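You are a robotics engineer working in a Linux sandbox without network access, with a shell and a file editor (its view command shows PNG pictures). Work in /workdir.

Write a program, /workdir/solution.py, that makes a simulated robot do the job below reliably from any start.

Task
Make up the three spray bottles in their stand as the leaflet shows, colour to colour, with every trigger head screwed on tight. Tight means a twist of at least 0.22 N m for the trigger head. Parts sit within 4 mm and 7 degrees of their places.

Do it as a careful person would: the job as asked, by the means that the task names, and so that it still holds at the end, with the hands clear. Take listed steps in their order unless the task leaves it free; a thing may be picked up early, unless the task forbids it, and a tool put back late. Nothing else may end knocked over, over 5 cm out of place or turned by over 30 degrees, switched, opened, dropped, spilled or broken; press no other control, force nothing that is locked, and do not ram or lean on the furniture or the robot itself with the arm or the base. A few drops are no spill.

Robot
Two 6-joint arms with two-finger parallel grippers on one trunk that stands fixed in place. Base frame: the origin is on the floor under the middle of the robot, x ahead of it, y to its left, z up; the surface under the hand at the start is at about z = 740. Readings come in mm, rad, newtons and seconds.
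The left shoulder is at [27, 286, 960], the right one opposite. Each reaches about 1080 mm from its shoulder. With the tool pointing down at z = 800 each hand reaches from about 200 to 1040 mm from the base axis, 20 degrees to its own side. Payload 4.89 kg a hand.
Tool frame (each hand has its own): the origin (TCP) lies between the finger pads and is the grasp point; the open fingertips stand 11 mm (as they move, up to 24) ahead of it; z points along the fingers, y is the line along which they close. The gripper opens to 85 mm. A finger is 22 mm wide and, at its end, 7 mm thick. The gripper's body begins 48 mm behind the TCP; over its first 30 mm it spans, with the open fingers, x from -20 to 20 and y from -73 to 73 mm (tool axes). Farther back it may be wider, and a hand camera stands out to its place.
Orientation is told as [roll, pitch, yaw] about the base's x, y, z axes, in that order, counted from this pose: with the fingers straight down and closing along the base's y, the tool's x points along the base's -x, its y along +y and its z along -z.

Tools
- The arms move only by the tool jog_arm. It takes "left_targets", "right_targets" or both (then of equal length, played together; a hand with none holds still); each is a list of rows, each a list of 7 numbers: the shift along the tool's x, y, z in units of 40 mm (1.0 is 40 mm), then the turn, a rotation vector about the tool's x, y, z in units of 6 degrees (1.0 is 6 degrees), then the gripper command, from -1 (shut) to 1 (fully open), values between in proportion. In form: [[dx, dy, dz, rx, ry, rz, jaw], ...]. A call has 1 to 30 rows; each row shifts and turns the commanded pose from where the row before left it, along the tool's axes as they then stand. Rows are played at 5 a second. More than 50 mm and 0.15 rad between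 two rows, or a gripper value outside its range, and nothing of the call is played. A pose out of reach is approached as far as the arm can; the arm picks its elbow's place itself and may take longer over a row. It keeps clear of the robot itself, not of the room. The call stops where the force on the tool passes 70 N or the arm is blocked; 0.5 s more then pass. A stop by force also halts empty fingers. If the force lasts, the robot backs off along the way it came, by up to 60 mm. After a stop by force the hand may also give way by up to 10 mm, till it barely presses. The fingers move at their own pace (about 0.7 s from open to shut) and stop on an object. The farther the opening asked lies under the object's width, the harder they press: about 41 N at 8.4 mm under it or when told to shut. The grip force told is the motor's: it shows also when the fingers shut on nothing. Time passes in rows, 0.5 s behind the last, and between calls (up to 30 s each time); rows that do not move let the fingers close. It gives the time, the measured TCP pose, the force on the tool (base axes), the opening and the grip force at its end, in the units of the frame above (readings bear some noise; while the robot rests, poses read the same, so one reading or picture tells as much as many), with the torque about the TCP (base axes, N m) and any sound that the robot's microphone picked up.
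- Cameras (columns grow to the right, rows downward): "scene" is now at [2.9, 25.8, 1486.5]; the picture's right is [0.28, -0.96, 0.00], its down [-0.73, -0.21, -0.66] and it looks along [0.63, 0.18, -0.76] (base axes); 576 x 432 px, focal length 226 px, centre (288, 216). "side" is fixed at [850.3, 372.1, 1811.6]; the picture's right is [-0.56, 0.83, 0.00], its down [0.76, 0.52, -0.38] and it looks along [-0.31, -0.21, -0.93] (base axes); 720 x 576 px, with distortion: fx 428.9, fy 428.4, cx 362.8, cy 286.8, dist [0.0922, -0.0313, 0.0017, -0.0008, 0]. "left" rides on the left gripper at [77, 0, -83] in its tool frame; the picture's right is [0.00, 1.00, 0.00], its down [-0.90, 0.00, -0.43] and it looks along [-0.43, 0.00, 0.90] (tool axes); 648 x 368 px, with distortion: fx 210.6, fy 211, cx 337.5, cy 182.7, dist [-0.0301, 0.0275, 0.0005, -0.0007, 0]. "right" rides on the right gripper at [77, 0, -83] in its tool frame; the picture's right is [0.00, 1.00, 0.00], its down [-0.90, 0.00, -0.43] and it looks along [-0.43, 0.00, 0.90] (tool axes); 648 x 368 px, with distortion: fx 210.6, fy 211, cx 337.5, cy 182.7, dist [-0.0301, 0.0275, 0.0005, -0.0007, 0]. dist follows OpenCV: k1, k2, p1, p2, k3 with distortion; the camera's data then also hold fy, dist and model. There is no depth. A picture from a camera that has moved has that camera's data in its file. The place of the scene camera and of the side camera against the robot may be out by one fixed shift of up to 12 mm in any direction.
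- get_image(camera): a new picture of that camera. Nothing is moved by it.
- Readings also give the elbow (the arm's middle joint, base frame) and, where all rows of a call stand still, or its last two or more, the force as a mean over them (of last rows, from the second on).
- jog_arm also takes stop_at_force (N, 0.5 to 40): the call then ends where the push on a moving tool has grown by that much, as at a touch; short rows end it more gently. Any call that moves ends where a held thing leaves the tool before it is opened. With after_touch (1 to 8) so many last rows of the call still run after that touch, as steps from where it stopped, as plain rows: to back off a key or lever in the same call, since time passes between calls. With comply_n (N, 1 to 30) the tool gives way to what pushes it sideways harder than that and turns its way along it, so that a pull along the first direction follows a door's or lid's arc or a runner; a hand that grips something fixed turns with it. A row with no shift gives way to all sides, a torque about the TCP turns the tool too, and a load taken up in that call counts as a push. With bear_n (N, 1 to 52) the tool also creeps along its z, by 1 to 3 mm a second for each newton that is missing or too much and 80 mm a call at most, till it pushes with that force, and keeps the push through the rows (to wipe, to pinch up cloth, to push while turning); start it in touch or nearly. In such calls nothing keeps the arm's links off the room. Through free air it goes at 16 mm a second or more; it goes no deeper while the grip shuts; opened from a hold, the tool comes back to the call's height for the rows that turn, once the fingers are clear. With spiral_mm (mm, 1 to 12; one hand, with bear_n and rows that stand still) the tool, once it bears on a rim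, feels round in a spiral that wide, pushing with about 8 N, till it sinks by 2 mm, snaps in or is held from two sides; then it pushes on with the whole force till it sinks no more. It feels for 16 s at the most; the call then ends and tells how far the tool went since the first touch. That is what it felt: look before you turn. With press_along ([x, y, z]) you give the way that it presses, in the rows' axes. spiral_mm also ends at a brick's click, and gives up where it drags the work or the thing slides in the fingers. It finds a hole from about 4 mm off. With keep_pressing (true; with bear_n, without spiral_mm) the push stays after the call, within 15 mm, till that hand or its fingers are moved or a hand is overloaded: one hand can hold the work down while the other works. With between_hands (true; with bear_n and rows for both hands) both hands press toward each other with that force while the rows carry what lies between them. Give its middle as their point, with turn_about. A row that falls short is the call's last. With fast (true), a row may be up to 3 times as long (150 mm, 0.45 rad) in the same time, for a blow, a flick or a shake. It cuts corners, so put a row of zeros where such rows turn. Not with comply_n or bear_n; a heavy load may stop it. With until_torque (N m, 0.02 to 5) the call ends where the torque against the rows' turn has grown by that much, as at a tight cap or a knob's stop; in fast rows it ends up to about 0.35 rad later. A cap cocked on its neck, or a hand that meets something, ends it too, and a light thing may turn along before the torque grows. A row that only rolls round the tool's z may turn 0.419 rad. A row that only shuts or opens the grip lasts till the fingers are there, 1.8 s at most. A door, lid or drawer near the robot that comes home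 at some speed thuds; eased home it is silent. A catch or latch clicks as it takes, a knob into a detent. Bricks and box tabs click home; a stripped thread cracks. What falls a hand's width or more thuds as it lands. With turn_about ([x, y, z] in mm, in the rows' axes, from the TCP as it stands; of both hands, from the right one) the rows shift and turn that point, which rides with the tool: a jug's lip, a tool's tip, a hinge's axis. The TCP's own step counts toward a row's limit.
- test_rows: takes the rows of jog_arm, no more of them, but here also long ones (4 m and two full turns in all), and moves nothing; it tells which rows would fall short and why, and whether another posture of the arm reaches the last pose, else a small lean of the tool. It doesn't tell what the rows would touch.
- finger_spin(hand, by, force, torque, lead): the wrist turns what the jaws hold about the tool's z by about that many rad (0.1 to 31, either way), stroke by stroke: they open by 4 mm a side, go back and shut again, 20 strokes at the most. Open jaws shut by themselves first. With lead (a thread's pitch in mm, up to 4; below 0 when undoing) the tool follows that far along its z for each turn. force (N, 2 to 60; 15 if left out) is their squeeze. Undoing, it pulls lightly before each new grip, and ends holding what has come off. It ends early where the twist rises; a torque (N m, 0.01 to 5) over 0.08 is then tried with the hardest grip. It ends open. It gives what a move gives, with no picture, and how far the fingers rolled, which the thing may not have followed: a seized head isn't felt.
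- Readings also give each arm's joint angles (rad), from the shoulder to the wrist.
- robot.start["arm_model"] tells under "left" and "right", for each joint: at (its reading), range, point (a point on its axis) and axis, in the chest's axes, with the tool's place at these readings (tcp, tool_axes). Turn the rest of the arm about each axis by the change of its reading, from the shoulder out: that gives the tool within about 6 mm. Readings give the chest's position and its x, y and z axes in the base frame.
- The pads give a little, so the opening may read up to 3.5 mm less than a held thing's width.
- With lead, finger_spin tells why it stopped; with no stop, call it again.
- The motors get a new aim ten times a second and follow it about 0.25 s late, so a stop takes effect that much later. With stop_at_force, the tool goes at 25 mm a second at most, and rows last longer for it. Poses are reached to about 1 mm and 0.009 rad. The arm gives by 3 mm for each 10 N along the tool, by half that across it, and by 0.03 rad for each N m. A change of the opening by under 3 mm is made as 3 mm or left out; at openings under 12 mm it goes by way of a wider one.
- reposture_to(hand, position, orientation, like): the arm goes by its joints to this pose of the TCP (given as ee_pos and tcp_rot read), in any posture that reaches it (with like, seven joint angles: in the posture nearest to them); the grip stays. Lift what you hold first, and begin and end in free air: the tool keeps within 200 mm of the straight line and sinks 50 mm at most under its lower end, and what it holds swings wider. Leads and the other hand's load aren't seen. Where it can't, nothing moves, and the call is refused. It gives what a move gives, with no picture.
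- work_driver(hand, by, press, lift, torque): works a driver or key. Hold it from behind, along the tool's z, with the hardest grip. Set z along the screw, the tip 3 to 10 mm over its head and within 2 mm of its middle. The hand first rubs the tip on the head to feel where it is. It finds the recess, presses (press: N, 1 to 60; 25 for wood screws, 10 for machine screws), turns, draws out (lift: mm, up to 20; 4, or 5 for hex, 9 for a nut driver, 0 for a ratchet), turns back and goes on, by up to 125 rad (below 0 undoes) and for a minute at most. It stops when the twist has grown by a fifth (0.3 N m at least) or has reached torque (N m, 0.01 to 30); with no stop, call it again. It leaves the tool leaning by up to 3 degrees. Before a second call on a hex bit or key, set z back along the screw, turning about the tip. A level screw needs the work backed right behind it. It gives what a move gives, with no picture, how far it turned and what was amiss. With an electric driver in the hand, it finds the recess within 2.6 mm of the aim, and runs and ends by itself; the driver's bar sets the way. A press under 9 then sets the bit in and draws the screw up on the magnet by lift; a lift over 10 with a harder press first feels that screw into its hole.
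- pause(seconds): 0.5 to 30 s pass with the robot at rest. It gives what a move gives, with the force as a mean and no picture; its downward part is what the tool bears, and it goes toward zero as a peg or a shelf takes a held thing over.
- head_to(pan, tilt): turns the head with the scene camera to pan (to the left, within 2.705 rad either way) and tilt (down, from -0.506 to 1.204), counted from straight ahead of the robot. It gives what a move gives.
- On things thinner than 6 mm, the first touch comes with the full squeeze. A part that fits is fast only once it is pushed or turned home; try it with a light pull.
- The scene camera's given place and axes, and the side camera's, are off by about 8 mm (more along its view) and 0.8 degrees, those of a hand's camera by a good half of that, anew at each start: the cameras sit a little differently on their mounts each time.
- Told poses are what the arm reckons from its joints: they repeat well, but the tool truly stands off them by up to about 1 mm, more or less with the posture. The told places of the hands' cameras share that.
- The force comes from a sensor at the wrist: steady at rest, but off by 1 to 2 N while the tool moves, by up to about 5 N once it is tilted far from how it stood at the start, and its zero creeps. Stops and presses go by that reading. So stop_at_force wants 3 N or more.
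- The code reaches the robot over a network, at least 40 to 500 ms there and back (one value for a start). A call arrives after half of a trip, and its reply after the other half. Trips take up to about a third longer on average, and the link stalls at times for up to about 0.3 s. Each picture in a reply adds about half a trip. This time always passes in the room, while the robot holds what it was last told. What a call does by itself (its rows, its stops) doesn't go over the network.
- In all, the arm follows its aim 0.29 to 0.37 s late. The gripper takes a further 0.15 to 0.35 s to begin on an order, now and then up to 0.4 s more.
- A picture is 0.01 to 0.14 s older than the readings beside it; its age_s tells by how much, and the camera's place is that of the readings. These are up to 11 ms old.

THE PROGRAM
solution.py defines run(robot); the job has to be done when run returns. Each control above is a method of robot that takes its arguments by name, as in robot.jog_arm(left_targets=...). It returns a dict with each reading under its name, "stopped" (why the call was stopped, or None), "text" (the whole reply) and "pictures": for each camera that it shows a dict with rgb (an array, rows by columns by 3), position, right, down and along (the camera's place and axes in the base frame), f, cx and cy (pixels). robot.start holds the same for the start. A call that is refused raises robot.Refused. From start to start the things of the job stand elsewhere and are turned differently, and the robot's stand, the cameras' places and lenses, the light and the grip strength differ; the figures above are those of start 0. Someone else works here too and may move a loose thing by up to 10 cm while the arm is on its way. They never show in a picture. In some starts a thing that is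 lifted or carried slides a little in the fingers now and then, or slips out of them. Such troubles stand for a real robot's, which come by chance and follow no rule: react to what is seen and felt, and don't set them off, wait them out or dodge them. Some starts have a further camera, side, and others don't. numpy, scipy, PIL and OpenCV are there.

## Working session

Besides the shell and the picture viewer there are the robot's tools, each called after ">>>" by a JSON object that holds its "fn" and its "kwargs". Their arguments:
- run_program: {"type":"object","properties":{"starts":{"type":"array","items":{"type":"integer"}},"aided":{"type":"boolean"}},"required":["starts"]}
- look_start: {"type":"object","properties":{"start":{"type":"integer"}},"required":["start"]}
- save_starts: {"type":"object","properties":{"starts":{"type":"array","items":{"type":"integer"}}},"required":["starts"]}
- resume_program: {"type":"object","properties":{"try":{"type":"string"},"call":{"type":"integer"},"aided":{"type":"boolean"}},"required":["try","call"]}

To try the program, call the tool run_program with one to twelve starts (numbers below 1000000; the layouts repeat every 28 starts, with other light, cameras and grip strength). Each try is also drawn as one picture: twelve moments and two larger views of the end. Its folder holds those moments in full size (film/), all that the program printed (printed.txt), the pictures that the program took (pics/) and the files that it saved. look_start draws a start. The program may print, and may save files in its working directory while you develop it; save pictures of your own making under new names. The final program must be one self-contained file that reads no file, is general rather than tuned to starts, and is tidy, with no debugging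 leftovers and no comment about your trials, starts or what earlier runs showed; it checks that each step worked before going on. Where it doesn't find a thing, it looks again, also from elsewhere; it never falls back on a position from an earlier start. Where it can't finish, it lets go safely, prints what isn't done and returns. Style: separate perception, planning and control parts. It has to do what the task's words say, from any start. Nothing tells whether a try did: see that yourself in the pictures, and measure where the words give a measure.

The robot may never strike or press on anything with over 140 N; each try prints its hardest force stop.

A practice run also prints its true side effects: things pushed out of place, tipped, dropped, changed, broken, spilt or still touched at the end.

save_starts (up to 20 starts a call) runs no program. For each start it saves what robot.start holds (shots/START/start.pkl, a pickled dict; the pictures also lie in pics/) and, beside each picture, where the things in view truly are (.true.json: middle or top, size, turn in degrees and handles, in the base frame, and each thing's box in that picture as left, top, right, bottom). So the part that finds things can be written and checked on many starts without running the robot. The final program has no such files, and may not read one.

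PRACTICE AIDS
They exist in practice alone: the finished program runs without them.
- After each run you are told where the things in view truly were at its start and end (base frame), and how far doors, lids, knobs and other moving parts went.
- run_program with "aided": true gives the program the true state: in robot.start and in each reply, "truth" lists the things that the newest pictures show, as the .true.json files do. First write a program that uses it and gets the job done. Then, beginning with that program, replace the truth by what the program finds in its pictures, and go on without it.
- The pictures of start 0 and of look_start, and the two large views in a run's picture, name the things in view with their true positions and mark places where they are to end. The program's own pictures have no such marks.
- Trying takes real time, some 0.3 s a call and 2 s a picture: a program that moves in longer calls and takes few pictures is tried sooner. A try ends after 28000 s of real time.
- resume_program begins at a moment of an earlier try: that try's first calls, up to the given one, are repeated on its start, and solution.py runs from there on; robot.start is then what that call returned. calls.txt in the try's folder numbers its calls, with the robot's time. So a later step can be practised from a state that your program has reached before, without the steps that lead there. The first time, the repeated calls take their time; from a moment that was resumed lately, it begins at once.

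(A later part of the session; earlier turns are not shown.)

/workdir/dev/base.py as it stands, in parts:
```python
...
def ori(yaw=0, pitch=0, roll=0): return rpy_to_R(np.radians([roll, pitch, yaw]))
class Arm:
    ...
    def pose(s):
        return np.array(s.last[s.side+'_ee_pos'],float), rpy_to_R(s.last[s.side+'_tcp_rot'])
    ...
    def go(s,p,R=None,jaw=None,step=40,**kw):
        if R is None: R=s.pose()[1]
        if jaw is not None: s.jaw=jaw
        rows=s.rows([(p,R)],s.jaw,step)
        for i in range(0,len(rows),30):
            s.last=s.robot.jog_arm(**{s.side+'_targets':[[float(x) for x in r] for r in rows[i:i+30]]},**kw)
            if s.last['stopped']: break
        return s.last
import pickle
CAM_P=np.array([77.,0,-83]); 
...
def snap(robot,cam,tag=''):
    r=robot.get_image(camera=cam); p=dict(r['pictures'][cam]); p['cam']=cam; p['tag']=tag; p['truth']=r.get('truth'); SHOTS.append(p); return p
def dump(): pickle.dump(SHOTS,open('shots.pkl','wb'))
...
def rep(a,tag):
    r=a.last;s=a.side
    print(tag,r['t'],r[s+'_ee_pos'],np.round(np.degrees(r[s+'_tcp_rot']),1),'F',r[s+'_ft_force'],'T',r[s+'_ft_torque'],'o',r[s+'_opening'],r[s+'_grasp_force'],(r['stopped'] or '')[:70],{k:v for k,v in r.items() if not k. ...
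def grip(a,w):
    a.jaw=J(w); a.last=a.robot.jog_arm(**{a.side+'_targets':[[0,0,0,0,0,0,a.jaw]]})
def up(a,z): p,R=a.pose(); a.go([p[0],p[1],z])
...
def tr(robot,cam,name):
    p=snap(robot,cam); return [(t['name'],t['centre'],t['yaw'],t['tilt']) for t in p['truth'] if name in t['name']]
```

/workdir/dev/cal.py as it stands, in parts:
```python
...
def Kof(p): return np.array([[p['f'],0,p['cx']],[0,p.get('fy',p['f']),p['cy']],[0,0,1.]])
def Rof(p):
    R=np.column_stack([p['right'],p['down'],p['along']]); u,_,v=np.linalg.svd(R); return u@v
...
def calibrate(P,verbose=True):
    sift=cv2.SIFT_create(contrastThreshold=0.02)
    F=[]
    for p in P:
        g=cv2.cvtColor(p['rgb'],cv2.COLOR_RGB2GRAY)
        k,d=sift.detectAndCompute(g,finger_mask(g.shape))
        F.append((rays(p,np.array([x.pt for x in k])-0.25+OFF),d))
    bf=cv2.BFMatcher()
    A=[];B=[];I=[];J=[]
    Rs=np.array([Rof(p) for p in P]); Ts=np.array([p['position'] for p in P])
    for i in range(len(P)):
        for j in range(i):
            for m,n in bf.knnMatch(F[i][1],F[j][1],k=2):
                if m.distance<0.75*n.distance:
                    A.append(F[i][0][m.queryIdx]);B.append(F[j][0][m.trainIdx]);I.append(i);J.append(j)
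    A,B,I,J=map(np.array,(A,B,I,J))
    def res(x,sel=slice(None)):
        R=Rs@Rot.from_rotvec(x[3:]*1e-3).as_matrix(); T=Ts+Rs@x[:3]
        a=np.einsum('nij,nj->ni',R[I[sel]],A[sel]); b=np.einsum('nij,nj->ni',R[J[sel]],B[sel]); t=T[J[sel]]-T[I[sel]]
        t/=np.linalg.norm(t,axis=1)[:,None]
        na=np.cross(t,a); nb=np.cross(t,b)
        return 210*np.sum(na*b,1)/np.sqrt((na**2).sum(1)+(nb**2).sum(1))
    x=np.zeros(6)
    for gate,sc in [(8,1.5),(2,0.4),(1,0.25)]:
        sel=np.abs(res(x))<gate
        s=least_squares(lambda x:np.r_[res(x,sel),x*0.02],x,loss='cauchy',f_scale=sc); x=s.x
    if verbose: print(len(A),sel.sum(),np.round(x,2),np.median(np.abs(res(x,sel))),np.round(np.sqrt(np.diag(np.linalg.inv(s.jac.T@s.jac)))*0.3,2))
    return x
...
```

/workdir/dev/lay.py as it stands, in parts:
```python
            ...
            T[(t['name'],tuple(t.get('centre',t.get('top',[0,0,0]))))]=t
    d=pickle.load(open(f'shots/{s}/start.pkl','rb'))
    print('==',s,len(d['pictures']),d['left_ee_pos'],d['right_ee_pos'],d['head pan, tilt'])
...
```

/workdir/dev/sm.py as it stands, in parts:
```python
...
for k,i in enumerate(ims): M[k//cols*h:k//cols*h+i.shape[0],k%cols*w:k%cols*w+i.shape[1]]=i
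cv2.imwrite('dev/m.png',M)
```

>>> {"fn": "run_program", "kwargs": {"starts": [0], "aided": true}}

```text
start 0: the program ran to its end; ended at 248 s after 153 calls; force stops 0; side effects: spray head2 is still touched; picture: runs/007_start0/film.png
truly, at the start (base frame, mm): bottle stand middle [604.0, 227.0, 763.0], turned -91.0 degrees; washroom refill bottle middle [535.0, 555.0, 834.0], turned -90.0 degrees; warning collar middle [428.0, 620.0, 751.0], turned 154.0 degrees; dip tube middle [475.0, -194.0, 835.0], turned -90.0 degrees; glass refill bottle middle [796.0, 571.0, 826.0], turned 160.0 degrees; warning collar middle [369.0, 234.0, 745.0], turned -174.0 degrees; dip tube middle [571.0, -194.0, 835.0], turned -90.0 degrees; counter refill bottle middle [446.0, 251.0, 826.0], turned 86.0 degrees; warning collar middle [355.0, 353.0, 745.0], turned 157.0 degrees; dip tube middle [666.0, -195.0, 835.0], turned -90.0 degrees; trigger head middle [646.0, -136.0, 765.0], turned -99.0 degrees; trigger head middle [439.0, 121.0, 757.0], turned 55.0 degrees; trigger head middle [541.0, -97.0, 782.0], turned 125.0 degrees; cistern block box middle [660.0, -285.0, 781.0], turned -86.0 degrees; spray leaflet middle [849.0, 214.0, 873.0], turned -92.0 degrees; cistern block box middle [750.0, -280.0, 781.0], turned -96.0 degrees
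truly, at the end (base frame, mm): bottle stand middle [604.0, 227.0, 763.0], turned -91.0 degrees; washroom refill bottle middle [607.0, 343.0, 839.0], turned -91.0 degrees; warning collar middle [600.0, 112.0, 900.0], turned 52.0 degrees; dip tube middle [582.0, 258.0, 840.0], turned -90.0 degrees; glass refill bottle middle [605.0, 227.0, 839.0], turned -91.0 degrees; warning collar middle [605.0, 227.0, 899.0], turned 95.0 degrees; dip tube middle [546.0, 121.0, 755.0], turned -42.0 degrees; counter refill bottle middle [602.0, 112.0, 839.0], turned -96.0 degrees; warning collar middle [606.0, 342.0, 899.0], turned 68.0 degrees; dip tube middle [602.0, 112.0, 854.0], turned -91.0 degrees; trigger head middle [646.0, -136.0, 765.0], turned -99.0 degrees; trigger head middle [439.0, 122.0, 757.0], turned 55.0 degrees; trigger head middle [588.0, 101.0, 943.0], turned -51.0 degrees; spray leaflet middle [849.0, 214.0, 873.0], turned -92.0 degrees; trigger board middle [571.0, -134.0, 764.0], turned -90.0 degrees; bleach ticket middle [586.0, 822.0, 771.0], turned -90.0 degrees
truly, parts that move: yellow display tray left front ear turns from 90 (shut) to 0 (open) degrees: 0 at the start, 0 to 0 on the way, 0 at the end
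840.0], -92.0, 1)
grip 178.3 [570.7, -194.2, 934.2] [-0.4  0.1  0.2] F [-0.6, -0.5, 0.1] T [0.08, -0.1, 0.02] o 10.1 27.0  
lift 180.1 [570.3, -195.1, 1129.6] [-0.4  0.   0.2] F [0.0, -0.2, 0.0] T [0.03, 0.0, 0.01] o 10.1 27.1  
('dip tube', [571.0, -195.0, 1031.0], -90.0, 0)
in 188.7 [603.7, 225.9, 965.3] [-1.1  0.   0.2] F [0.2, -2.3, 0.7] T [-0.32, 0.07, 0.0] o 11.5 23.8 stopped in row 2 (right hand): the force on the tool changed by as muc 
('dip tube', [603.0, 201.0, 863.0], -90.0, 14)
grip 200.4 [665.0, -195.0, 934.9] [-0.5  0.2 -0.3] F [-0.3, -0.2, 0.5] T [0.05, -0.06, 0.02] o 10.1 18.2  
lift 202.1 [665.4, -196.5, 1130.0] [-0.5  0.2 -0.3] F [0.4, 0.0, -0.5] T [0.02, 0.05, 0.01] o 10.1 18.5  
('dip tube', [666.0, -196.0, 1031.0], -90.0, 0)
in 211.6 [602.2, 112.5, 953.4] [-0.3  0.3 -0.3] F [0.4, -0.1, 0.2] T [0.04, 0.06, 0.04] o 10.1 19.1 stopped in row 2 (right hand): the force on the tool changed by as muc 
('dip tube', [602.0, 112.0, 854.0], -91.0, 0)
grip 223.0 [527.1, -107.0, 806.7] [ 0.   0.  35.3] F [0.1, 0.1, 0.4] T [0.02, 0.01, 0.01] o 28.1 41.3  
('trigger head', [542.0, -96.0, 1025.0], 125.0, 0)
on 236.2 [601.8, 111.7, 970.7] [  0.    0.2 150. ] F [0.4, 0.2, 1.0] T [-0.06, -0.03, 0.02] o 28.1 40.9 stopped in row 2 (right hand): the force on the tool changed by as muc 
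('trigger head', [586.0, 121.0, 946.0], -120.0, 1)
turn 237.5 [601.7, 112.0, 970.5] [1.000e-01 3.000e-01 1.197e+02] F [-0.3, -1.3, 3.8] T [-0.07, 0.05, 0.05] o 28.1 40.8  
turn 238.7 [602.1, 111.9, 970.0] [ 0.1  0.1 89.8] F [-0.1, -0.8, 4.1] T [-0.02, 0.11, 0.04] o 28.1 40.9  
turn 239.9 [602.1, 112.1, 969.8] [ 0.1  0.1 59.9] F [-0.4, -0.5, 3.9] T [-0.01, 0.08, 0.06] o 28.1 41.3  
turn 241.1 [601.9, 112.3, 969.5] [ 0.1  0.  29.7] F [-0.7, -0.8, 5.9] T [-0.01, 0.05, 0.04] o 28.1 40.5  
turn 242.2 [601.6, 111.9, 969.4] [ 0.2  0.  -0.4] F [-0.1, 0.3, 4.8] T [0.1, 0.09, 0.06] o 28.1 40.9  
turn 243.4 [601.8, 111.9, 969.3] [  0.2   0.  -30.1] F [-0.8, 0.8, 4.6] T [0.04, -0.05, 0.06] o 28.1 40.8  
turn 244.6 [601.7, 112.0, 969.1] [  0.3   0.1 -60.3] F [-0.1, 1.1, 6.3] T [0.0, 0.1, 0.05] o 28.1 40.7  
turn 245.7 [602.1, 112.2, 968.9] [  0.2   0.1 -90.3] F [-0.2, 0.4, 4.1] T [0.09, 0.01, 0.04] o 28.1 41.2  
turn 246.9 [602.4, 112.8, 968.5] [   0.3    0.  -120.2] F [0.2, 0.1, 6.2] T [-0.05, 0.07, 0.04] o 28.1 40.8  
turn 248.1 [602.5, 112.2, 968.5] [ 2.000e-01  1.000e-01 -1.413e+02] F [0.1, 0.6, 5.5] T [-0.1, 0.06, 0.06] o 28.1 40.9  
('trigger head', [588.0, 101.0, 943.0], -51.0, 1)
```

```bash
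cd /workdir; cut -c1-260 $(ls -d runs/* | tail -1)/printed.txt | head -32
```

```text
in 19.6 [606.5, 342.5, 920.5] [ 0.   0.1 -0.8] F [-0.1, 0.0, 1.3] T [0.05, -0.01, 0.0] o 24.7 40.4 stopped in row 2 (left hand): the force on the tool changed by as much 
in 40.9 [603.6, 226.7, 920.2] [ 0.  -0.3 54.4] F [0.4, 0.1, 1.8] T [0.0, 0.06, 0.0] o 24.7 40.6 stopped in row 2 (left hand): the force on the tool changed by as much 
in 62.6 [601.9, 111.9, 920.4] [  0.1   0.2 -88.6] F [0.6, -0.5, 1.0] T [-0.01, -0.01, 0.01] o 24.7 40.3 stopped in row 2 (left hand): the force on the tool changed by as much 
('warning collar', [355.0, 353.0, 745.0], 157.0, 0)
grip 79.3 [354.3, 352.6, 764.9] [-0.1 -0.3 90.1] F [0.8, 0.0, 0.4] T [-0.01, 0.12, 0.01] o 42.7 40.4  
('warning collar', [354.0, 353.0, 981.0], 158.0, 0)
on 88.7 [606.4, 341.7, 918.0] [ 0.2  0.3 -0.1] F [0.6, -0.2, 0.2] T [0.03, 0.07, 0.0] o 42.7 40.0 stopped in row 2 (left hand): the force on the tool changed by as much 
('warning collar', [606.0, 342.0, 899.0], 68.0, 0)
('warning collar', [369.0, 234.0, 745.0], -174.0, 0)
grip 103.2 [368.5, 233.7, 765.9] [ 0.   0.1 90.2] F [-0.5, 0.3, 2.9] T [-0.02, -0.01, 0.01] o 42.5 41.0  
('warning collar', [368.0, 234.0, 979.0], -174.0, 0)
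on 112.5 [603.6, 227.6, 919.3] [-0.1 -0.1 -0.1] F [0.4, -0.1, 0.0] T [-0.01, 0.06, 0.01] o 42.5 41.1 stopped in row 2 (left hand): the force on the tool changed by as much 
('warning collar', [603.0, 228.0, 899.0], 96.0, 0)
('warning collar', [428.0, 620.0, 751.0], 154.0, 15)
grip 127.2 [428.6, 620.8, 770.0] [ 0.  0. 90.] F [-0.8, -0.2, 5.5] T [-0.14, 0.06, -0.01] o 43.2 40.9  
('warning collar', [427.0, 619.0, 979.0], 155.0, 15)
on 136.1 [602.9, 112.4, 937.6] [ 0.  -0.1  0.2] F [0.6, 0.2, -0.3] T [-0.04, 0.09, 0.0] o 43.2 40.6 stopped in row 2 (left hand): the force on the tool changed by as much 
('warning collar', [601.0, 113.0, 899.0], 59.0, 0)
grip 155.4 [475.4, -192.3, 935.1] [ 0.4  0.1 -0.4] F [-0.2, -0.5, 0.3] T [0.07, -0.03, 0.03] o 10.1 27.1  
lift 157.1 [474.2, -192.2, 1130.3] [ 0.4  0.  -0.4] F [-0.1, 0.0, -0.4] T [0.0, 0.0, 0.0] o 10.1 27.3  
('dip tube', [474.0, -192.0, 1030.0], -90.0, 1)
in 165.2 [582.6, 259.3, 1060.9] [ 0.9 -0.5  0.1] F [0.0, -0.5, 0.3] T [0.07, 0.0, 0.02] o 10.1 26.3  
('dip tube', [587.0, 258.0, 840.0], -92.0, 1)
grip 178.3 [570.7, -194.2, 934.2] [-0.4  0.1  0.2] F [-0.6, -0.5, 0.1] T [0.08, -0.1, 0.02] o 10.1 27.0  
lift 180.1 [570.3, -195.1, 1129.6] [-0.4  0.   0.2] F [0.0, -0.2, 0.0] T [0.03, 0.0, 0.01] o 10.1 27.1  
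('dip tube', [571.0, -195.0, 1031.0], -90.0, 0)
in 188.7 [603.7, 225.9, 965.3] [-1.1  0.   0.2] F [0.2, -2.3, 0.7] T [-0.32, 0.07, 0.0] o 11.5 23.8 stopped in row 2 (right hand): the force on the tool changed by as muc 
('dip tube', [603.0, 201.0, 863.0], -90.0, 14)
grip 200.4 [665.0, -195.0, 934.9] [-0.5  0.2 -0.3] F [-0.3, -0.2, 0.5] T [0.05, -0.06, 0.02] o 10.1 18.2  
lift 202.1 [665.4, -196.5, 1130.0] [-0.5  0.2 -0.3] F [0.4, 0.0, -0.5] T [0.02, 0.05, 0.01] o 10.1 18.5  
('dip tube', [666.0, -196.0, 1031.0], -90.0, 0)
in 211.6 [602.2, 112.5, 953.4] [-0.3  0.3 -0.3] F [0.4, -0.1, 0.2] T [0.04, 0.06, 0.04] o 10.1 19.1 stopped in row 2 (right hand): the force on the tool changed by as muc 
```

```bash
cd /workdir; sed -i 's/^import pickle/import pickle\nnp.set_printoptions(suppress=True,linewidth=200)/' dev/base.py; cat >> dev/base.py <<'E'
def near(robot,cam,name,c):
    T=tr(robot,cam,name); return min(T,key=lambda t:np.hypot(t[1][0]-c[0],t[1][1]-c[1])) if T else None
E
tail -3 runs/007_start0/calls.txt; cat dev/base.py > solution.py; cat >> solution.py <<'E'
def run(robot):
    print(robot.start.keys())
    robot.start=robot.pause(seconds=0.5)
    R=Arm(robot,'right'); R.jaw=-1
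    P=np.array([602,112,0])
    for n in range(3):
        p,Q=R.pose(); y=np.degrees(R.last['right_tcp_rot'][2])
        grip(R,45); up(R,p[2]+50); R.go(p+[0,0,50],ori(y+90)); R.go(p+[0,0,50],ori(y+180)); R.go(p); grip(R,0); rep(R,'regrip')
        done=False
        for i in range(6):
            R.last=robot.jog_arm(right_targets=[[0,0,0,0,0,1.0,R.jaw]]*5,bear_n=6,until_torque=0.12); rep(R,'turn')
            if R.last['stopped']: done=True; break
        if done: break
    print(near(robot,'right','head',P),near(robot,'right','refill',P),near(robot,'right','stand',P))
    for i in range(12):
        R.last=robot.jog_arm(right_targets=[[0,0,0,0,0,0.5,R.jaw],[0,0,0,0,0,0,R.jaw],[0,0,0,0,0,0,R.jaw],[0,0,0,0,0,0,R.jaw]]); rep(R,'step')
        print(near(robot,'right','head',P),near(robot,'right','refill',P),near(robot,'right','stand',P))
        if abs(R.last['right_ft_torque'][2])>0.8: break
    grip(R,45); up(R,1050)
    print(near(robot,'right','head',P),near(robot,'right','refill',P),near(robot,'right','stand',P))
    dump()
E
```

```text
151 246.9 s jog_arm
152 248.1 s jog_arm
153 248.2 s get_image
```

>>> {"fn": "resume_program", "kwargs": {"try": "runs/007_start0", "call": 152, "aided": true}}

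```text
start 0: the program ran to its end; ended at 330 s after 62 calls; force stops 0; side effects: none; picture: runs/008_start0/film.png
truly, at the start (base frame, mm): bottle stand middle [604.0, 227.0, 763.0], turned -91.0 degrees; washroom refill bottle middle [535.0, 555.0, 834.0], turned -90.0 degrees; warning collar middle [428.0, 620.0, 751.0], turned 154.0 degrees; dip tube middle [475.0, -194.0, 835.0], turned -90.0 degrees; glass refill bottle middle [796.0, 571.0, 826.0], turned 160.0 degrees; warning collar middle [369.0, 234.0, 745.0], turned -174.0 degrees; dip tube middle [571.0, -194.0, 835.0], turned -90.0 degrees; counter refill bottle middle [446.0, 251.0, 826.0], turned 86.0 degrees; warning collar middle [355.0, 353.0, 745.0], turned 157.0 degrees; dip tube middle [666.0, -195.0, 835.0], turned -90.0 degrees; trigger head middle [646.0, -136.0, 765.0], turned -99.0 degrees; trigger head middle [439.0, 121.0, 757.0], turned 55.0 degrees; trigger head middle [541.0, -97.0, 782.0], turned 125.0 degrees; cistern block box middle [660.0, -285.0, 781.0], turned -86.0 degrees; spray leaflet middle [849.0, 214.0, 873.0], turned -92.0 degrees; cistern block box middle [750.0, -280.0, 781.0], turned -96.0 degrees
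truly, at the end (base frame, mm): bottle stand middle [604.0, 227.0, 763.0], turned -91.0 degrees; washroom refill bottle middle [607.0, 343.0, 839.0], turned -91.0 degrees; warning collar middle [601.0, 112.0, 899.0], turned 52.0 degrees; dip tube middle [582.0, 258.0, 840.0], turned -90.0 degrees; glass refill bottle middle [605.0, 227.0, 839.0], turned -91.0 degrees; warning collar middle [605.0, 227.0, 899.0], turned 95.0 degrees; dip tube middle [546.0, 121.0, 755.0], turned -41.0 degrees; counter refill bottle middle [602.0, 112.0, 839.0], turned -95.0 degrees; warning collar middle [606.0, 342.0, 899.0], turned 68.0 degrees; dip tube middle [603.0, 112.0, 854.0], turned -92.0 degrees; trigger head middle [646.0, -136.0, 765.0], turned -99.0 degrees; trigger head middle [439.0, 122.0, 757.0], turned 55.0 degrees; trigger head middle [592.0, 125.0, 940.0], turned -143.0 degrees; spray leaflet middle [849.0, 214.0, 873.0], turned -92.0 degrees; trigger board middle [571.0, -134.0, 764.0], turned -90.0 degrees; bleach ticket middle [586.0, 822.0, 771.0], turned -90.0 degrees
truly, parts that move: yellow display tray left front ear turns from 90 (shut) to 0 (open) degrees: 0 at the start, 0 to 0 on the way, 0 at the end
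06] o 28.1 41.0  
turn 292.8 [602.9, 112.2, 965.8] [ -0.2  -0.1 -81.1] F [-0.4, 0.7, 7.4] T [-0.12, 0.06, 0.04] o 28.1 41.2  
turn 294.6 [603.2, 112.1, 965.6] [  -0.2   -0.2 -110.9] F [-0.8, 0.0, 7.1] T [-0.09, 0.08, 0.05] o 28.1 41.0  
turn 296.3 [602.8, 112.1, 965.3] [   0.    -0.1 -141.2] F [0.2, 0.3, 5.5] T [-0.06, 0.1, 0.04] o 28.1 40.7  
regrip 309.4 [602.3, 111.7, 965.2] [ 0.2 -0.1 39. ] F [0.3, 0.3, 0.1] T [0.03, 0.1, 0.02] o 28.1 40.8  
turn 311.2 [602.5, 111.9, 964.9] [ 0.1 -0.1  8.9] F [-0.3, -0.4, 5.7] T [-0.03, 0.09, 0.04] o 28.1 40.6  
turn 312.9 [602.7, 111.7, 964.7] [  0.1  -0.1 -21. ] F [-0.5, -1.1, 7.7] T [-0.22, 0.07, 0.04] o 28.1 40.0  
turn 314.6 [602.9, 111.7, 964.6] [  0.1  -0.2 -41.7] F [0.1, -0.1, 0.3] T [-0.03, 0.0, 0.0] o 28.1 41.1 stopped in row 5 (right hand): the torque grew by the amount asked; th 
('trigger head', [590.0, 122.0, 940.0], -132.0, 0) ('counter refill bottle', [602.0, 112.0, 839.0], -89.0, 0) ('bottle stand', [604.0, 227.0, 763.0], -91.0, 0)
step 316.8 [602.8, 111.9, 964.6] [  0.1  -0.3 -44.1] F [0.2, 0.1, -0.1] T [0.03, -0.05, 0.02] o 28.1 41.3  
('trigger head', [591.0, 123.0, 940.0], -134.0, 0) ('counter refill bottle', [603.0, 112.0, 839.0], -92.0, 0) ('bottle stand', [604.0, 227.0, 763.0], -91.0, 0)
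step 319.0 [602.8, 111.9, 964.6] [  0.1  -0.2 -47.3] F [-0.3, -0.2, 0.3] T [0.05, 0.03, 0.03] o 28.1 40.7  
('trigger head', [592.0, 124.0, 940.0], -137.0, 0) ('counter refill bottle', [602.0, 112.0, 839.0], -95.0, 0) ('bottle stand', [604.0, 227.0, 763.0], -91.0, 0)
step 321.2 [602.7, 112.1, 964.6] [  0.1  -0.2 -49.4] F [0.1, 0.5, -0.4] T [-0.07, 0.0, 0.57] o 28.1 40.6  
('trigger head', [592.0, 124.0, 940.0], -139.0, 0) ('counter refill bottle', [602.0, 112.0, 839.0], -97.0, 0) ('bottle stand', [604.0, 227.0, 763.0], -91.0, 0)
step 323.4 [602.6, 112.1, 964.6] [  0.   -0.3 -51.8] F [0.1, -0.1, -0.2] T [-0.03, 0.01, 0.77] o 28.1 41.1  
('trigger head', [592.0, 125.0, 940.0], -142.0, 0) ('counter refill bottle', [602.0, 112.0, 839.0], -97.0, 0) ('bottle stand', [604.0, 227.0, 763.0], -91.0, 0)
step 325.5 [602.5, 112.1, 964.6] [  0.   -0.3 -54.7] F [0.0, -0.5, -0.2] T [0.05, 0.0, 0.89] o 28.1 40.6  
('trigger head', [593.0, 125.0, 940.0], -144.0, 0) ('counter refill bottle', [602.0, 112.0, 839.0], -97.0, 0) ('bottle stand', [604.0, 227.0, 763.0], -91.0, 0)
('trigger head', [592.0, 125.0, 940.0], -143.0, 0) ('counter refill bottle', [602.0, 112.0, 839.0], -95.0, 0) ('bottle stand', [604.0, 227.0, 763.0], -91.0, 0)
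```

```bash
cd /workdir; cut -c1-200 $(ls -d runs/* | tail -1)/printed.txt | head -22
```

```text
dict_keys(['stopped', 'text', 't', 'left_ee_pos', 'left_tcp_rot', 'left_ft_force', 'left_ft_torque', 'left_opening', 'left_grasp_force', 'left_joint angles', 'left_elbow', 'right_ee_pos', 'right_tcp_r
regrip 262.0 [602.3, 111.9, 968.2] [ 0.1  0.1 38.7] F [-0.3, 0.3, 0.3] T [-0.05, -0.08, 0.03] o 28.1 41.0  
turn 263.8 [602.0, 112.0, 967.9] [0.  0.1 8.6] F [-0.3, 0.6, 4.5] T [0.03, 0.04, 0.06] o 28.1 40.9  
turn 265.6 [602.2, 111.6, 967.8] [  0.2   0.1 -21.2] F [-0.3, 0.6, 6.1] T [0.04, 0.08, 0.05] o 28.1 40.9  
turn 267.3 [601.9, 112.2, 967.4] [  0.1   0.  -51.4] F [-0.3, 0.3, 6.0] T [-0.03, 0.02, 0.05] o 28.1 40.6  
turn 269.2 [602.4, 112.1, 967.2] [  0.    0.1 -81.3] F [-0.4, 0.4, 4.2] T [-0.04, -0.07, 0.04] o 28.1 41.0  
turn 271.0 [602.3, 112.2, 966.9] [   0.1    0.  -111.1] F [-0.1, 0.3, 5.8] T [-0.04, 0.07, 0.06] o 28.1 40.8  
turn 272.7 [602.4, 111.6, 966.5] [   0.     0.1 -140.9] F [0.2, 1.2, 6.2] T [0.02, 0.12, 0.03] o 28.1 40.3  
regrip 285.8 [602.5, 111.2, 966.8] [ 0.   0.1 38.9] F [-0.2, 0.5, 0.6] T [-0.05, -0.06, 0.03] o 28.1 40.9  
turn 287.5 [602.6, 111.9, 966.6] [-0.2  0.2  8.8] F [-0.5, 0.0, 5.7] T [-0.11, 0.11, 0.04] o 28.1 40.8  
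turn 289.3 [603.0, 111.7, 966.5] [ -0.2   0.2 -21. ] F [-0.8, 0.7, 5.6] T [0.0, 0.09, 0.06] o 28.1 40.3  
turn 291.0 [602.7, 112.0, 966.2] [ -0.2   0.  -51.1] F [-0.2, -0.1, 5.1] T [-0.05, 0.1, 0.06] o 28.1 41.0  
turn 292.8 [602.9, 112.2, 965.8] [ -0.2  -0.1 -81.1] F [-0.4, 0.7, 7.4] T [-0.12, 0.06, 0.04] o 28.1 41.2  
turn 294.6 [603.2, 112.1, 965.6] [  -0.2   -0.2 -110.9] F [-0.8, 0.0, 7.1] T [-0.09, 0.08, 0.05] o 28.1 41.0  
turn 296.3 [602.8, 112.1, 965.3] [   0.    -0.1 -141.2] F [0.2, 0.3, 5.5] T [-0.06, 0.1, 0.04] o 28.1 40.7  
regrip 309.4 [602.3, 111.7, 965.2] [ 0.2 -0.1 39. ] F [0.3, 0.3, 0.1] T [0.03, 0.1, 0.02] o 28.1 40.8  
turn 311.2 [602.5, 111.9, 964.9] [ 0.1 -0.1  8.9] F [-0.3, -0.4, 5.7] T [-0.03, 0.09, 0.04] o 28.1 40.6  
turn 312.9 [602.7, 111.7, 964.7] [  0.1  -0.1 -21. ] F [-0.5, -1.1, 7.7] T [-0.22, 0.07, 0.04] o 28.1 40.0  
turn 314.6 [602.9, 111.7, 964.6] [  0.1  -0.2 -41.7] F [0.1, -0.1, 0.3] T [-0.03, 0.0, 0.0] o 28.1 41.1 stopped in row 5 (right hand): the torque grew by the amount asked; th 
('trigger head', [590.0, 122.0, 940.0], -132.0, 0) ('counter refill bottle', [602.0, 112.0, 839.0], -89.0, 0) ('bottle stand', [604.0, 227.0, 763.0], -91.0, 0)
step 316.8 [602.8, 111.9, 964.6] [  0.1  -0.3 -44.1] F [0.2, 0.1, -0.1] T [0.03, -0.05, 0.02] o 28.1 41.3  
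('trigger head', [591.0, 123.0, 940.0], -134.0, 0) ('counter refill bottle', [603.0, 112.0, 839.0], -92.0, 0) ('bottle stand', [604.0, 227.0, 763.0], -91.0, 0)
```

```bash
cd /workdir; sed -n 134,143p runs/007_start0/calls.txt; cat dev/base.py > solution.py; cat >> solution.py <<'E'
def yaw(R): return np.degrees(R.last['right_tcp_rot'][2])
def toyaw(R,y):
    p,Q=R.pose(); y0=yaw(R); R.go(p,ori((y+y0)/2)); R.go(p,ori(y))
def run(robot):
    R=Arm(robot,'right'); R.jaw=-1
    P=np.array([602,112,0])
    for y0 in (60,120):
        toyaw(R,y0)
        R.go([P[0],P[1],900+58],stop_at_force=6); rep(R,'on'); print(near(robot,'right','head',P),near(robot,'right','refill',P))
        tot=0
        for n in range(5):
            a=yaw(R); k=int((a+160)/10)
            R.last=robot.jog_arm(right_targets=[[0,0,0,0,0,10/6,R.jaw]]*min(k,30),bear_n=6,until_torque=0.15); tot+=a-yaw(R); rep(R,'turn %.1f'%tot)
            if R.last['stopped']: break
            p,Q=R.pose(); y=yaw(R)
            grip(R,45); up(R,p[2]+50); toyaw(R,y+180); R.go(p); grip(R,0)
        print(R.last['stopped'])
        print(near(robot,'right','head',P),near(robot,'right','refill',P))
        for n in range(6):
            a=yaw(R); k=int((160-a)/10)
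            R.last=robot.jog_arm(right_targets=[[0,0,-3/36/40,0,0,-10/6,R.jaw]]*min(k,30)); tot+=a-yaw(R); rep(R,'back %.1f'%tot)
            if tot<-60: break
            p,Q=R.pose(); y=yaw(R)
            grip(R,45); up(R,p[2]+50); toyaw(R,y-180); R.go(p); grip(R,0)
        R.go(R.pose()[0]+[0,0,30],stop_at_force=10); rep(R,'off')
    dump()
E
```

```text
134 223.0 s jog_arm
135 225.1 s jog_arm
136 225.2 s get_image
137 227.4 s jog_arm
138 232.4 s jog_arm
139 233.6 s jog_arm
140 233.7 s get_image
141 236.2 s jog_arm
142 236.3 s get_image
143 237.5 s jog_arm
```

>>> {"fn": "resume_program", "kwargs": {"try": "runs/007_start0", "call": 139, "aided": true}}

```text
start 0: the program ran to its end; ended at 503 s after 111 calls; force stops 0; side effects: spray head2 is still touched; picture: runs/009_start0/film.png
truly, at the start (base frame, mm): bottle stand middle [604.0, 227.0, 763.0], turned -91.0 degrees; washroom refill bottle middle [535.0, 555.0, 834.0], turned -90.0 degrees; warning collar middle [428.0, 620.0, 751.0], turned 154.0 degrees; dip tube middle [475.0, -194.0, 835.0], turned -90.0 degrees; glass refill bottle middle [796.0, 571.0, 826.0], turned 160.0 degrees; warning collar middle [369.0, 234.0, 745.0], turned -174.0 degrees; dip tube middle [571.0, -194.0, 835.0], turned -90.0 degrees; counter refill bottle middle [446.0, 251.0, 826.0], turned 86.0 degrees; warning collar middle [355.0, 353.0, 745.0], turned 157.0 degrees; dip tube middle [666.0, -195.0, 835.0], turned -90.0 degrees; trigger head middle [646.0, -136.0, 765.0], turned -99.0 degrees; trigger head middle [439.0, 121.0, 757.0], turned 55.0 degrees; trigger head middle [541.0, -97.0, 782.0], turned 125.0 degrees; cistern block box middle [660.0, -285.0, 781.0], turned -86.0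 degrees; spray leaflet middle [849.0, 214.0, 873.0], turned -92.0 degrees; cistern block box middle [750.0, -280.0, 781.0], turned -96.0 degrees
truly, at the end (base frame, mm): bottle stand middle [604.0, 227.0, 763.0], turned -91.0 degrees; washroom refill bottle middle [607.0, 343.0, 839.0], turned -91.0 degrees; warning collar middle [603.0, 112.0, 899.0], turned 62.0 degrees; dip tube middle [582.0, 258.0, 840.0], turned -90.0 degrees; glass refill bottle middle [605.0, 227.0, 839.0], turned -91.0 degrees; warning collar middle [605.0, 227.0, 899.0], turned 95.0 degrees; dip tube middle [546.0, 121.0, 755.0], turned -41.0 degrees; counter refill bottle middle [602.0, 111.0, 839.0], turned -87.0 degrees; warning collar middle [606.0, 342.0, 899.0], turned 68.0 degrees; dip tube middle [603.0, 111.0, 854.0], turned -113.0 degrees; trigger head middle [646.0, -136.0, 765.0], turned -99.0 degrees; trigger head middle [439.0, 122.0, 757.0], turned 55.0 degrees; trigger head middle [619.0, 103.0, 977.0], turned 66.0 degrees; spray leaflet middle [849.0, 214.0, 873.0], turned -92.0 degrees; trigger board middle [571.0, -134.0, 764.0], turned -90.0 degrees; bleach ticket middle [586.0, 822.0, 771.0], turned -90.0 degrees
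truly, parts that move: yellow display tray left front ear turns from 90 (shut) to 0 (open) degrees: 0 at the start, 0 to 0 on the way, 0 at the end
 
stopped in row 19 (right hand): the torque grew by the amount asked; the commanded pose is now the measured one
('trigger head', [613.0, 123.0, 940.0], 138.0, 0) ('counter refill bottle', [602.0, 111.0, 839.0], -90.0, 0)
back 442.8 307.4 [603.4, 111.5, 967.6] [ -0.1  -0.2 157.8] F [0.0, 0.2, -0.2] T [0.02, -0.06, -0.03] o 28.1 41.0  
back 263.0 324.4 [603.4, 111.6, 969.1] [  0.1  -0.6 157.6] F [-1.7, 0.8, -0.1] T [0.1, 0.46, -0.04] o 28.1 40.5  
back 82.9 341.4 [603.6, 111.3, 970.6] [  0.5  -0.5 157.8] F [-1.2, -0.7, 0.5] T [0.0, 0.35, -0.02] o 28.1 40.8  
back -97.2 357.8 [603.3, 111.1, 971.7] [ -0.1   0.  157.9] F [0.0, 0.0, -0.6] T [0.03, -0.01, 0.03] o 28.1 40.9  
off 359.8 [603.8, 111.4, 1002.1] [ -0.1  -0.1 157.9] F [0.2, -0.4, -0.8] T [0.08, 0.04, -0.01] o 28.1 40.6  
on 364.8 [602.7, 111.5, 971.2] [  0.2   0.  119.9] F [0.4, 0.2, 1.4] T [-0.05, 0.04, 0.01] o 28.1 40.8 stopped in row 2 (right hand): the force on the tool changed by as muc 
('trigger head', [595.0, 125.0, 946.0], -150.0, 0) ('counter refill bottle', [603.0, 111.0, 839.0], -88.0, 0)
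turn 261.2 371.8 [602.7, 110.3, 968.7] [  -0.1    0.  -141.3] F [0.0, 0.1, 4.7] T [-0.08, -0.07, 0.03] o 28.1 41.1  
turn 441.4 391.4 [603.6, 110.2, 967.8] [  -0.4    0.2 -141.3] F [0.5, 2.9, 5.5] T [0.32, 0.05, 0.04] o 28.1 41.0  
turn 620.9 408.5 [603.2, 110.2, 966.0] [  -0.6    0.2 -141. ] F [-0.7, 2.7, 4.0] T [0.32, 0.12, 0.05] o 28.1 40.5  
turn 734.1 426.9 [603.1, 110.0, 965.1] [ -0.4   0.2 -74.2] F [0.5, 0.2, 0.5] T [0.11, 0.03, 0.0] o 28.1 41.0 stopped in row 14 (right hand): the torque grew by the amount asked; t 
stopped in row 14 (right hand): the torque grew by the amount asked; the commanded pose is now the measured one
('trigger head', [598.0, 126.0, 940.0], -164.0, 0) ('counter refill bottle', [602.0, 111.0, 839.0], -87.0, 0)
back 503.9 432.7 [603.2, 110.8, 967.0] [  0.   -0.4 156. ] F [0.3, 0.7, 0.9] T [0.28, 0.12, -0.03] o 28.1 40.5  
back 323.8 449.7 [603.0, 110.9, 968.3] [  0.   -0.3 156.2] F [-0.8, 0.3, 0.8] T [0.21, 0.38, -0.01] o 28.1 41.0  
back 144.0 466.9 [602.8, 111.0, 970.4] [ -0.2  -0.4 156.2] F [-0.2, 1.5, 0.5] T [0.36, 0.2, -0.01] o 28.1 40.5  
back -35.8 483.5 [602.7, 110.4, 971.9] [  0.    0.1 156.2] F [0.5, 0.3, -0.3] T [-0.02, 0.07, 0.01] o 28.1 41.0  
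back -216.0 500.5 [602.2, 111.1, 973.4] [  0.2  -0.1 156.4] F [0.7, -0.3, -0.2] T [0.07, 0.09, 0.0] o 28.1 41.5  
off 502.5 [602.0, 111.0, 1003.1] [  0.2  -0.1 156.3] F [0.6, -0.6, -0.1] T [0.08, 0.06, 0.01] o 28.1 40.9
```

```bash
cd /workdir; cut -c1-200 $(ls -d runs/* | tail -1)/printed.txt | head -8
```

```text
on 240.3 [601.6, 112.0, 970.6] [ 0.  -0.1 60.2] F [-0.2, 0.0, 1.4] T [-0.03, -0.01, 0.01] o 28.1 40.9 stopped in row 2 (right hand): the force on the tool changed by as muc 
('trigger head', [611.0, 128.0, 946.0], 150.0, 0) ('counter refill bottle', [602.0, 113.0, 839.0], -90.0, 0)
turn 201.5 246.1 [602.9, 111.1, 969.3] [  -0.2    0.2 -141.3] F [0.1, -0.5, 4.1] T [-0.03, 0.03, 0.06] o 28.1 40.5  
turn 381.3 263.2 [602.8, 111.1, 967.8] [  -0.6    0.2 -141.1] F [-0.5, 1.9, 6.2] T [0.35, 0.2, 0.06] o 28.1 40.7  
turn 561.9 282.6 [603.6, 111.1, 966.6] [  -0.7   -0.3 -141.3] F [-2.2, 1.0, 5.9] T [0.23, 0.27, 0.04] o 28.1 40.6  
turn 733.0 300.4 [602.9, 111.3, 965.0] [  -0.4   -0.1 -132.4] F [-0.3, 0.5, 0.4] T [0.01, 0.0, 0.0] o 28.1 40.5 stopped in row 19 (right hand): the torque grew by the amount asked; t 
stopped in row 19 (right hand): the torque grew by the amount asked; the commanded pose is now the measured one
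('trigger head', [613.0, 123.0, 940.0], 138.0, 0) ('counter refill bottle', [602.0, 111.0, 839.0], -90.0, 0)
```

```bash
cd /workdir; cat > dev/t.py <<'E'
import cv2,numpy as np,pickle,os
from cal import *
ims=[]
for s in (2,4,8,9,11,16,20,22,25):
    d=pickle.load(open(f'shots/{s}/start.pkl','rb')); p=d['pictures']['side']
    xs=np.arange(950,200,-2.3); ys=np.arange(900,-450,-2.3)
    X=np.stack(np.broadcast_arrays(xs[:,None],ys[None,:],745.),-1).reshape(-1,3)
    R=Rof(p); uv=cv2.projectPoints((X-p['position'])@R,np.zeros(3),np.zeros(3),Kof(p),np.array(p.get('dist',np.zeros(5)),float))[0].reshape(len(xs),len(ys),2).astype(np.float32)
    i=cv2.remap(p['rgb'][:,:,::-1].copy(),uv[...,0],uv[...,1],cv2.INTER_LINEAR); cv2.putText(i,str(s),(3,15),0,0.6,(0,255,255),2); ims.append(i)
cv2.imwrite('dev/m.png',np.vstack([np.hstack(ims[r*3:r*3+3]) for r in range(3)]))
E
python3 dev/t.py
```

```text
(no output)
```

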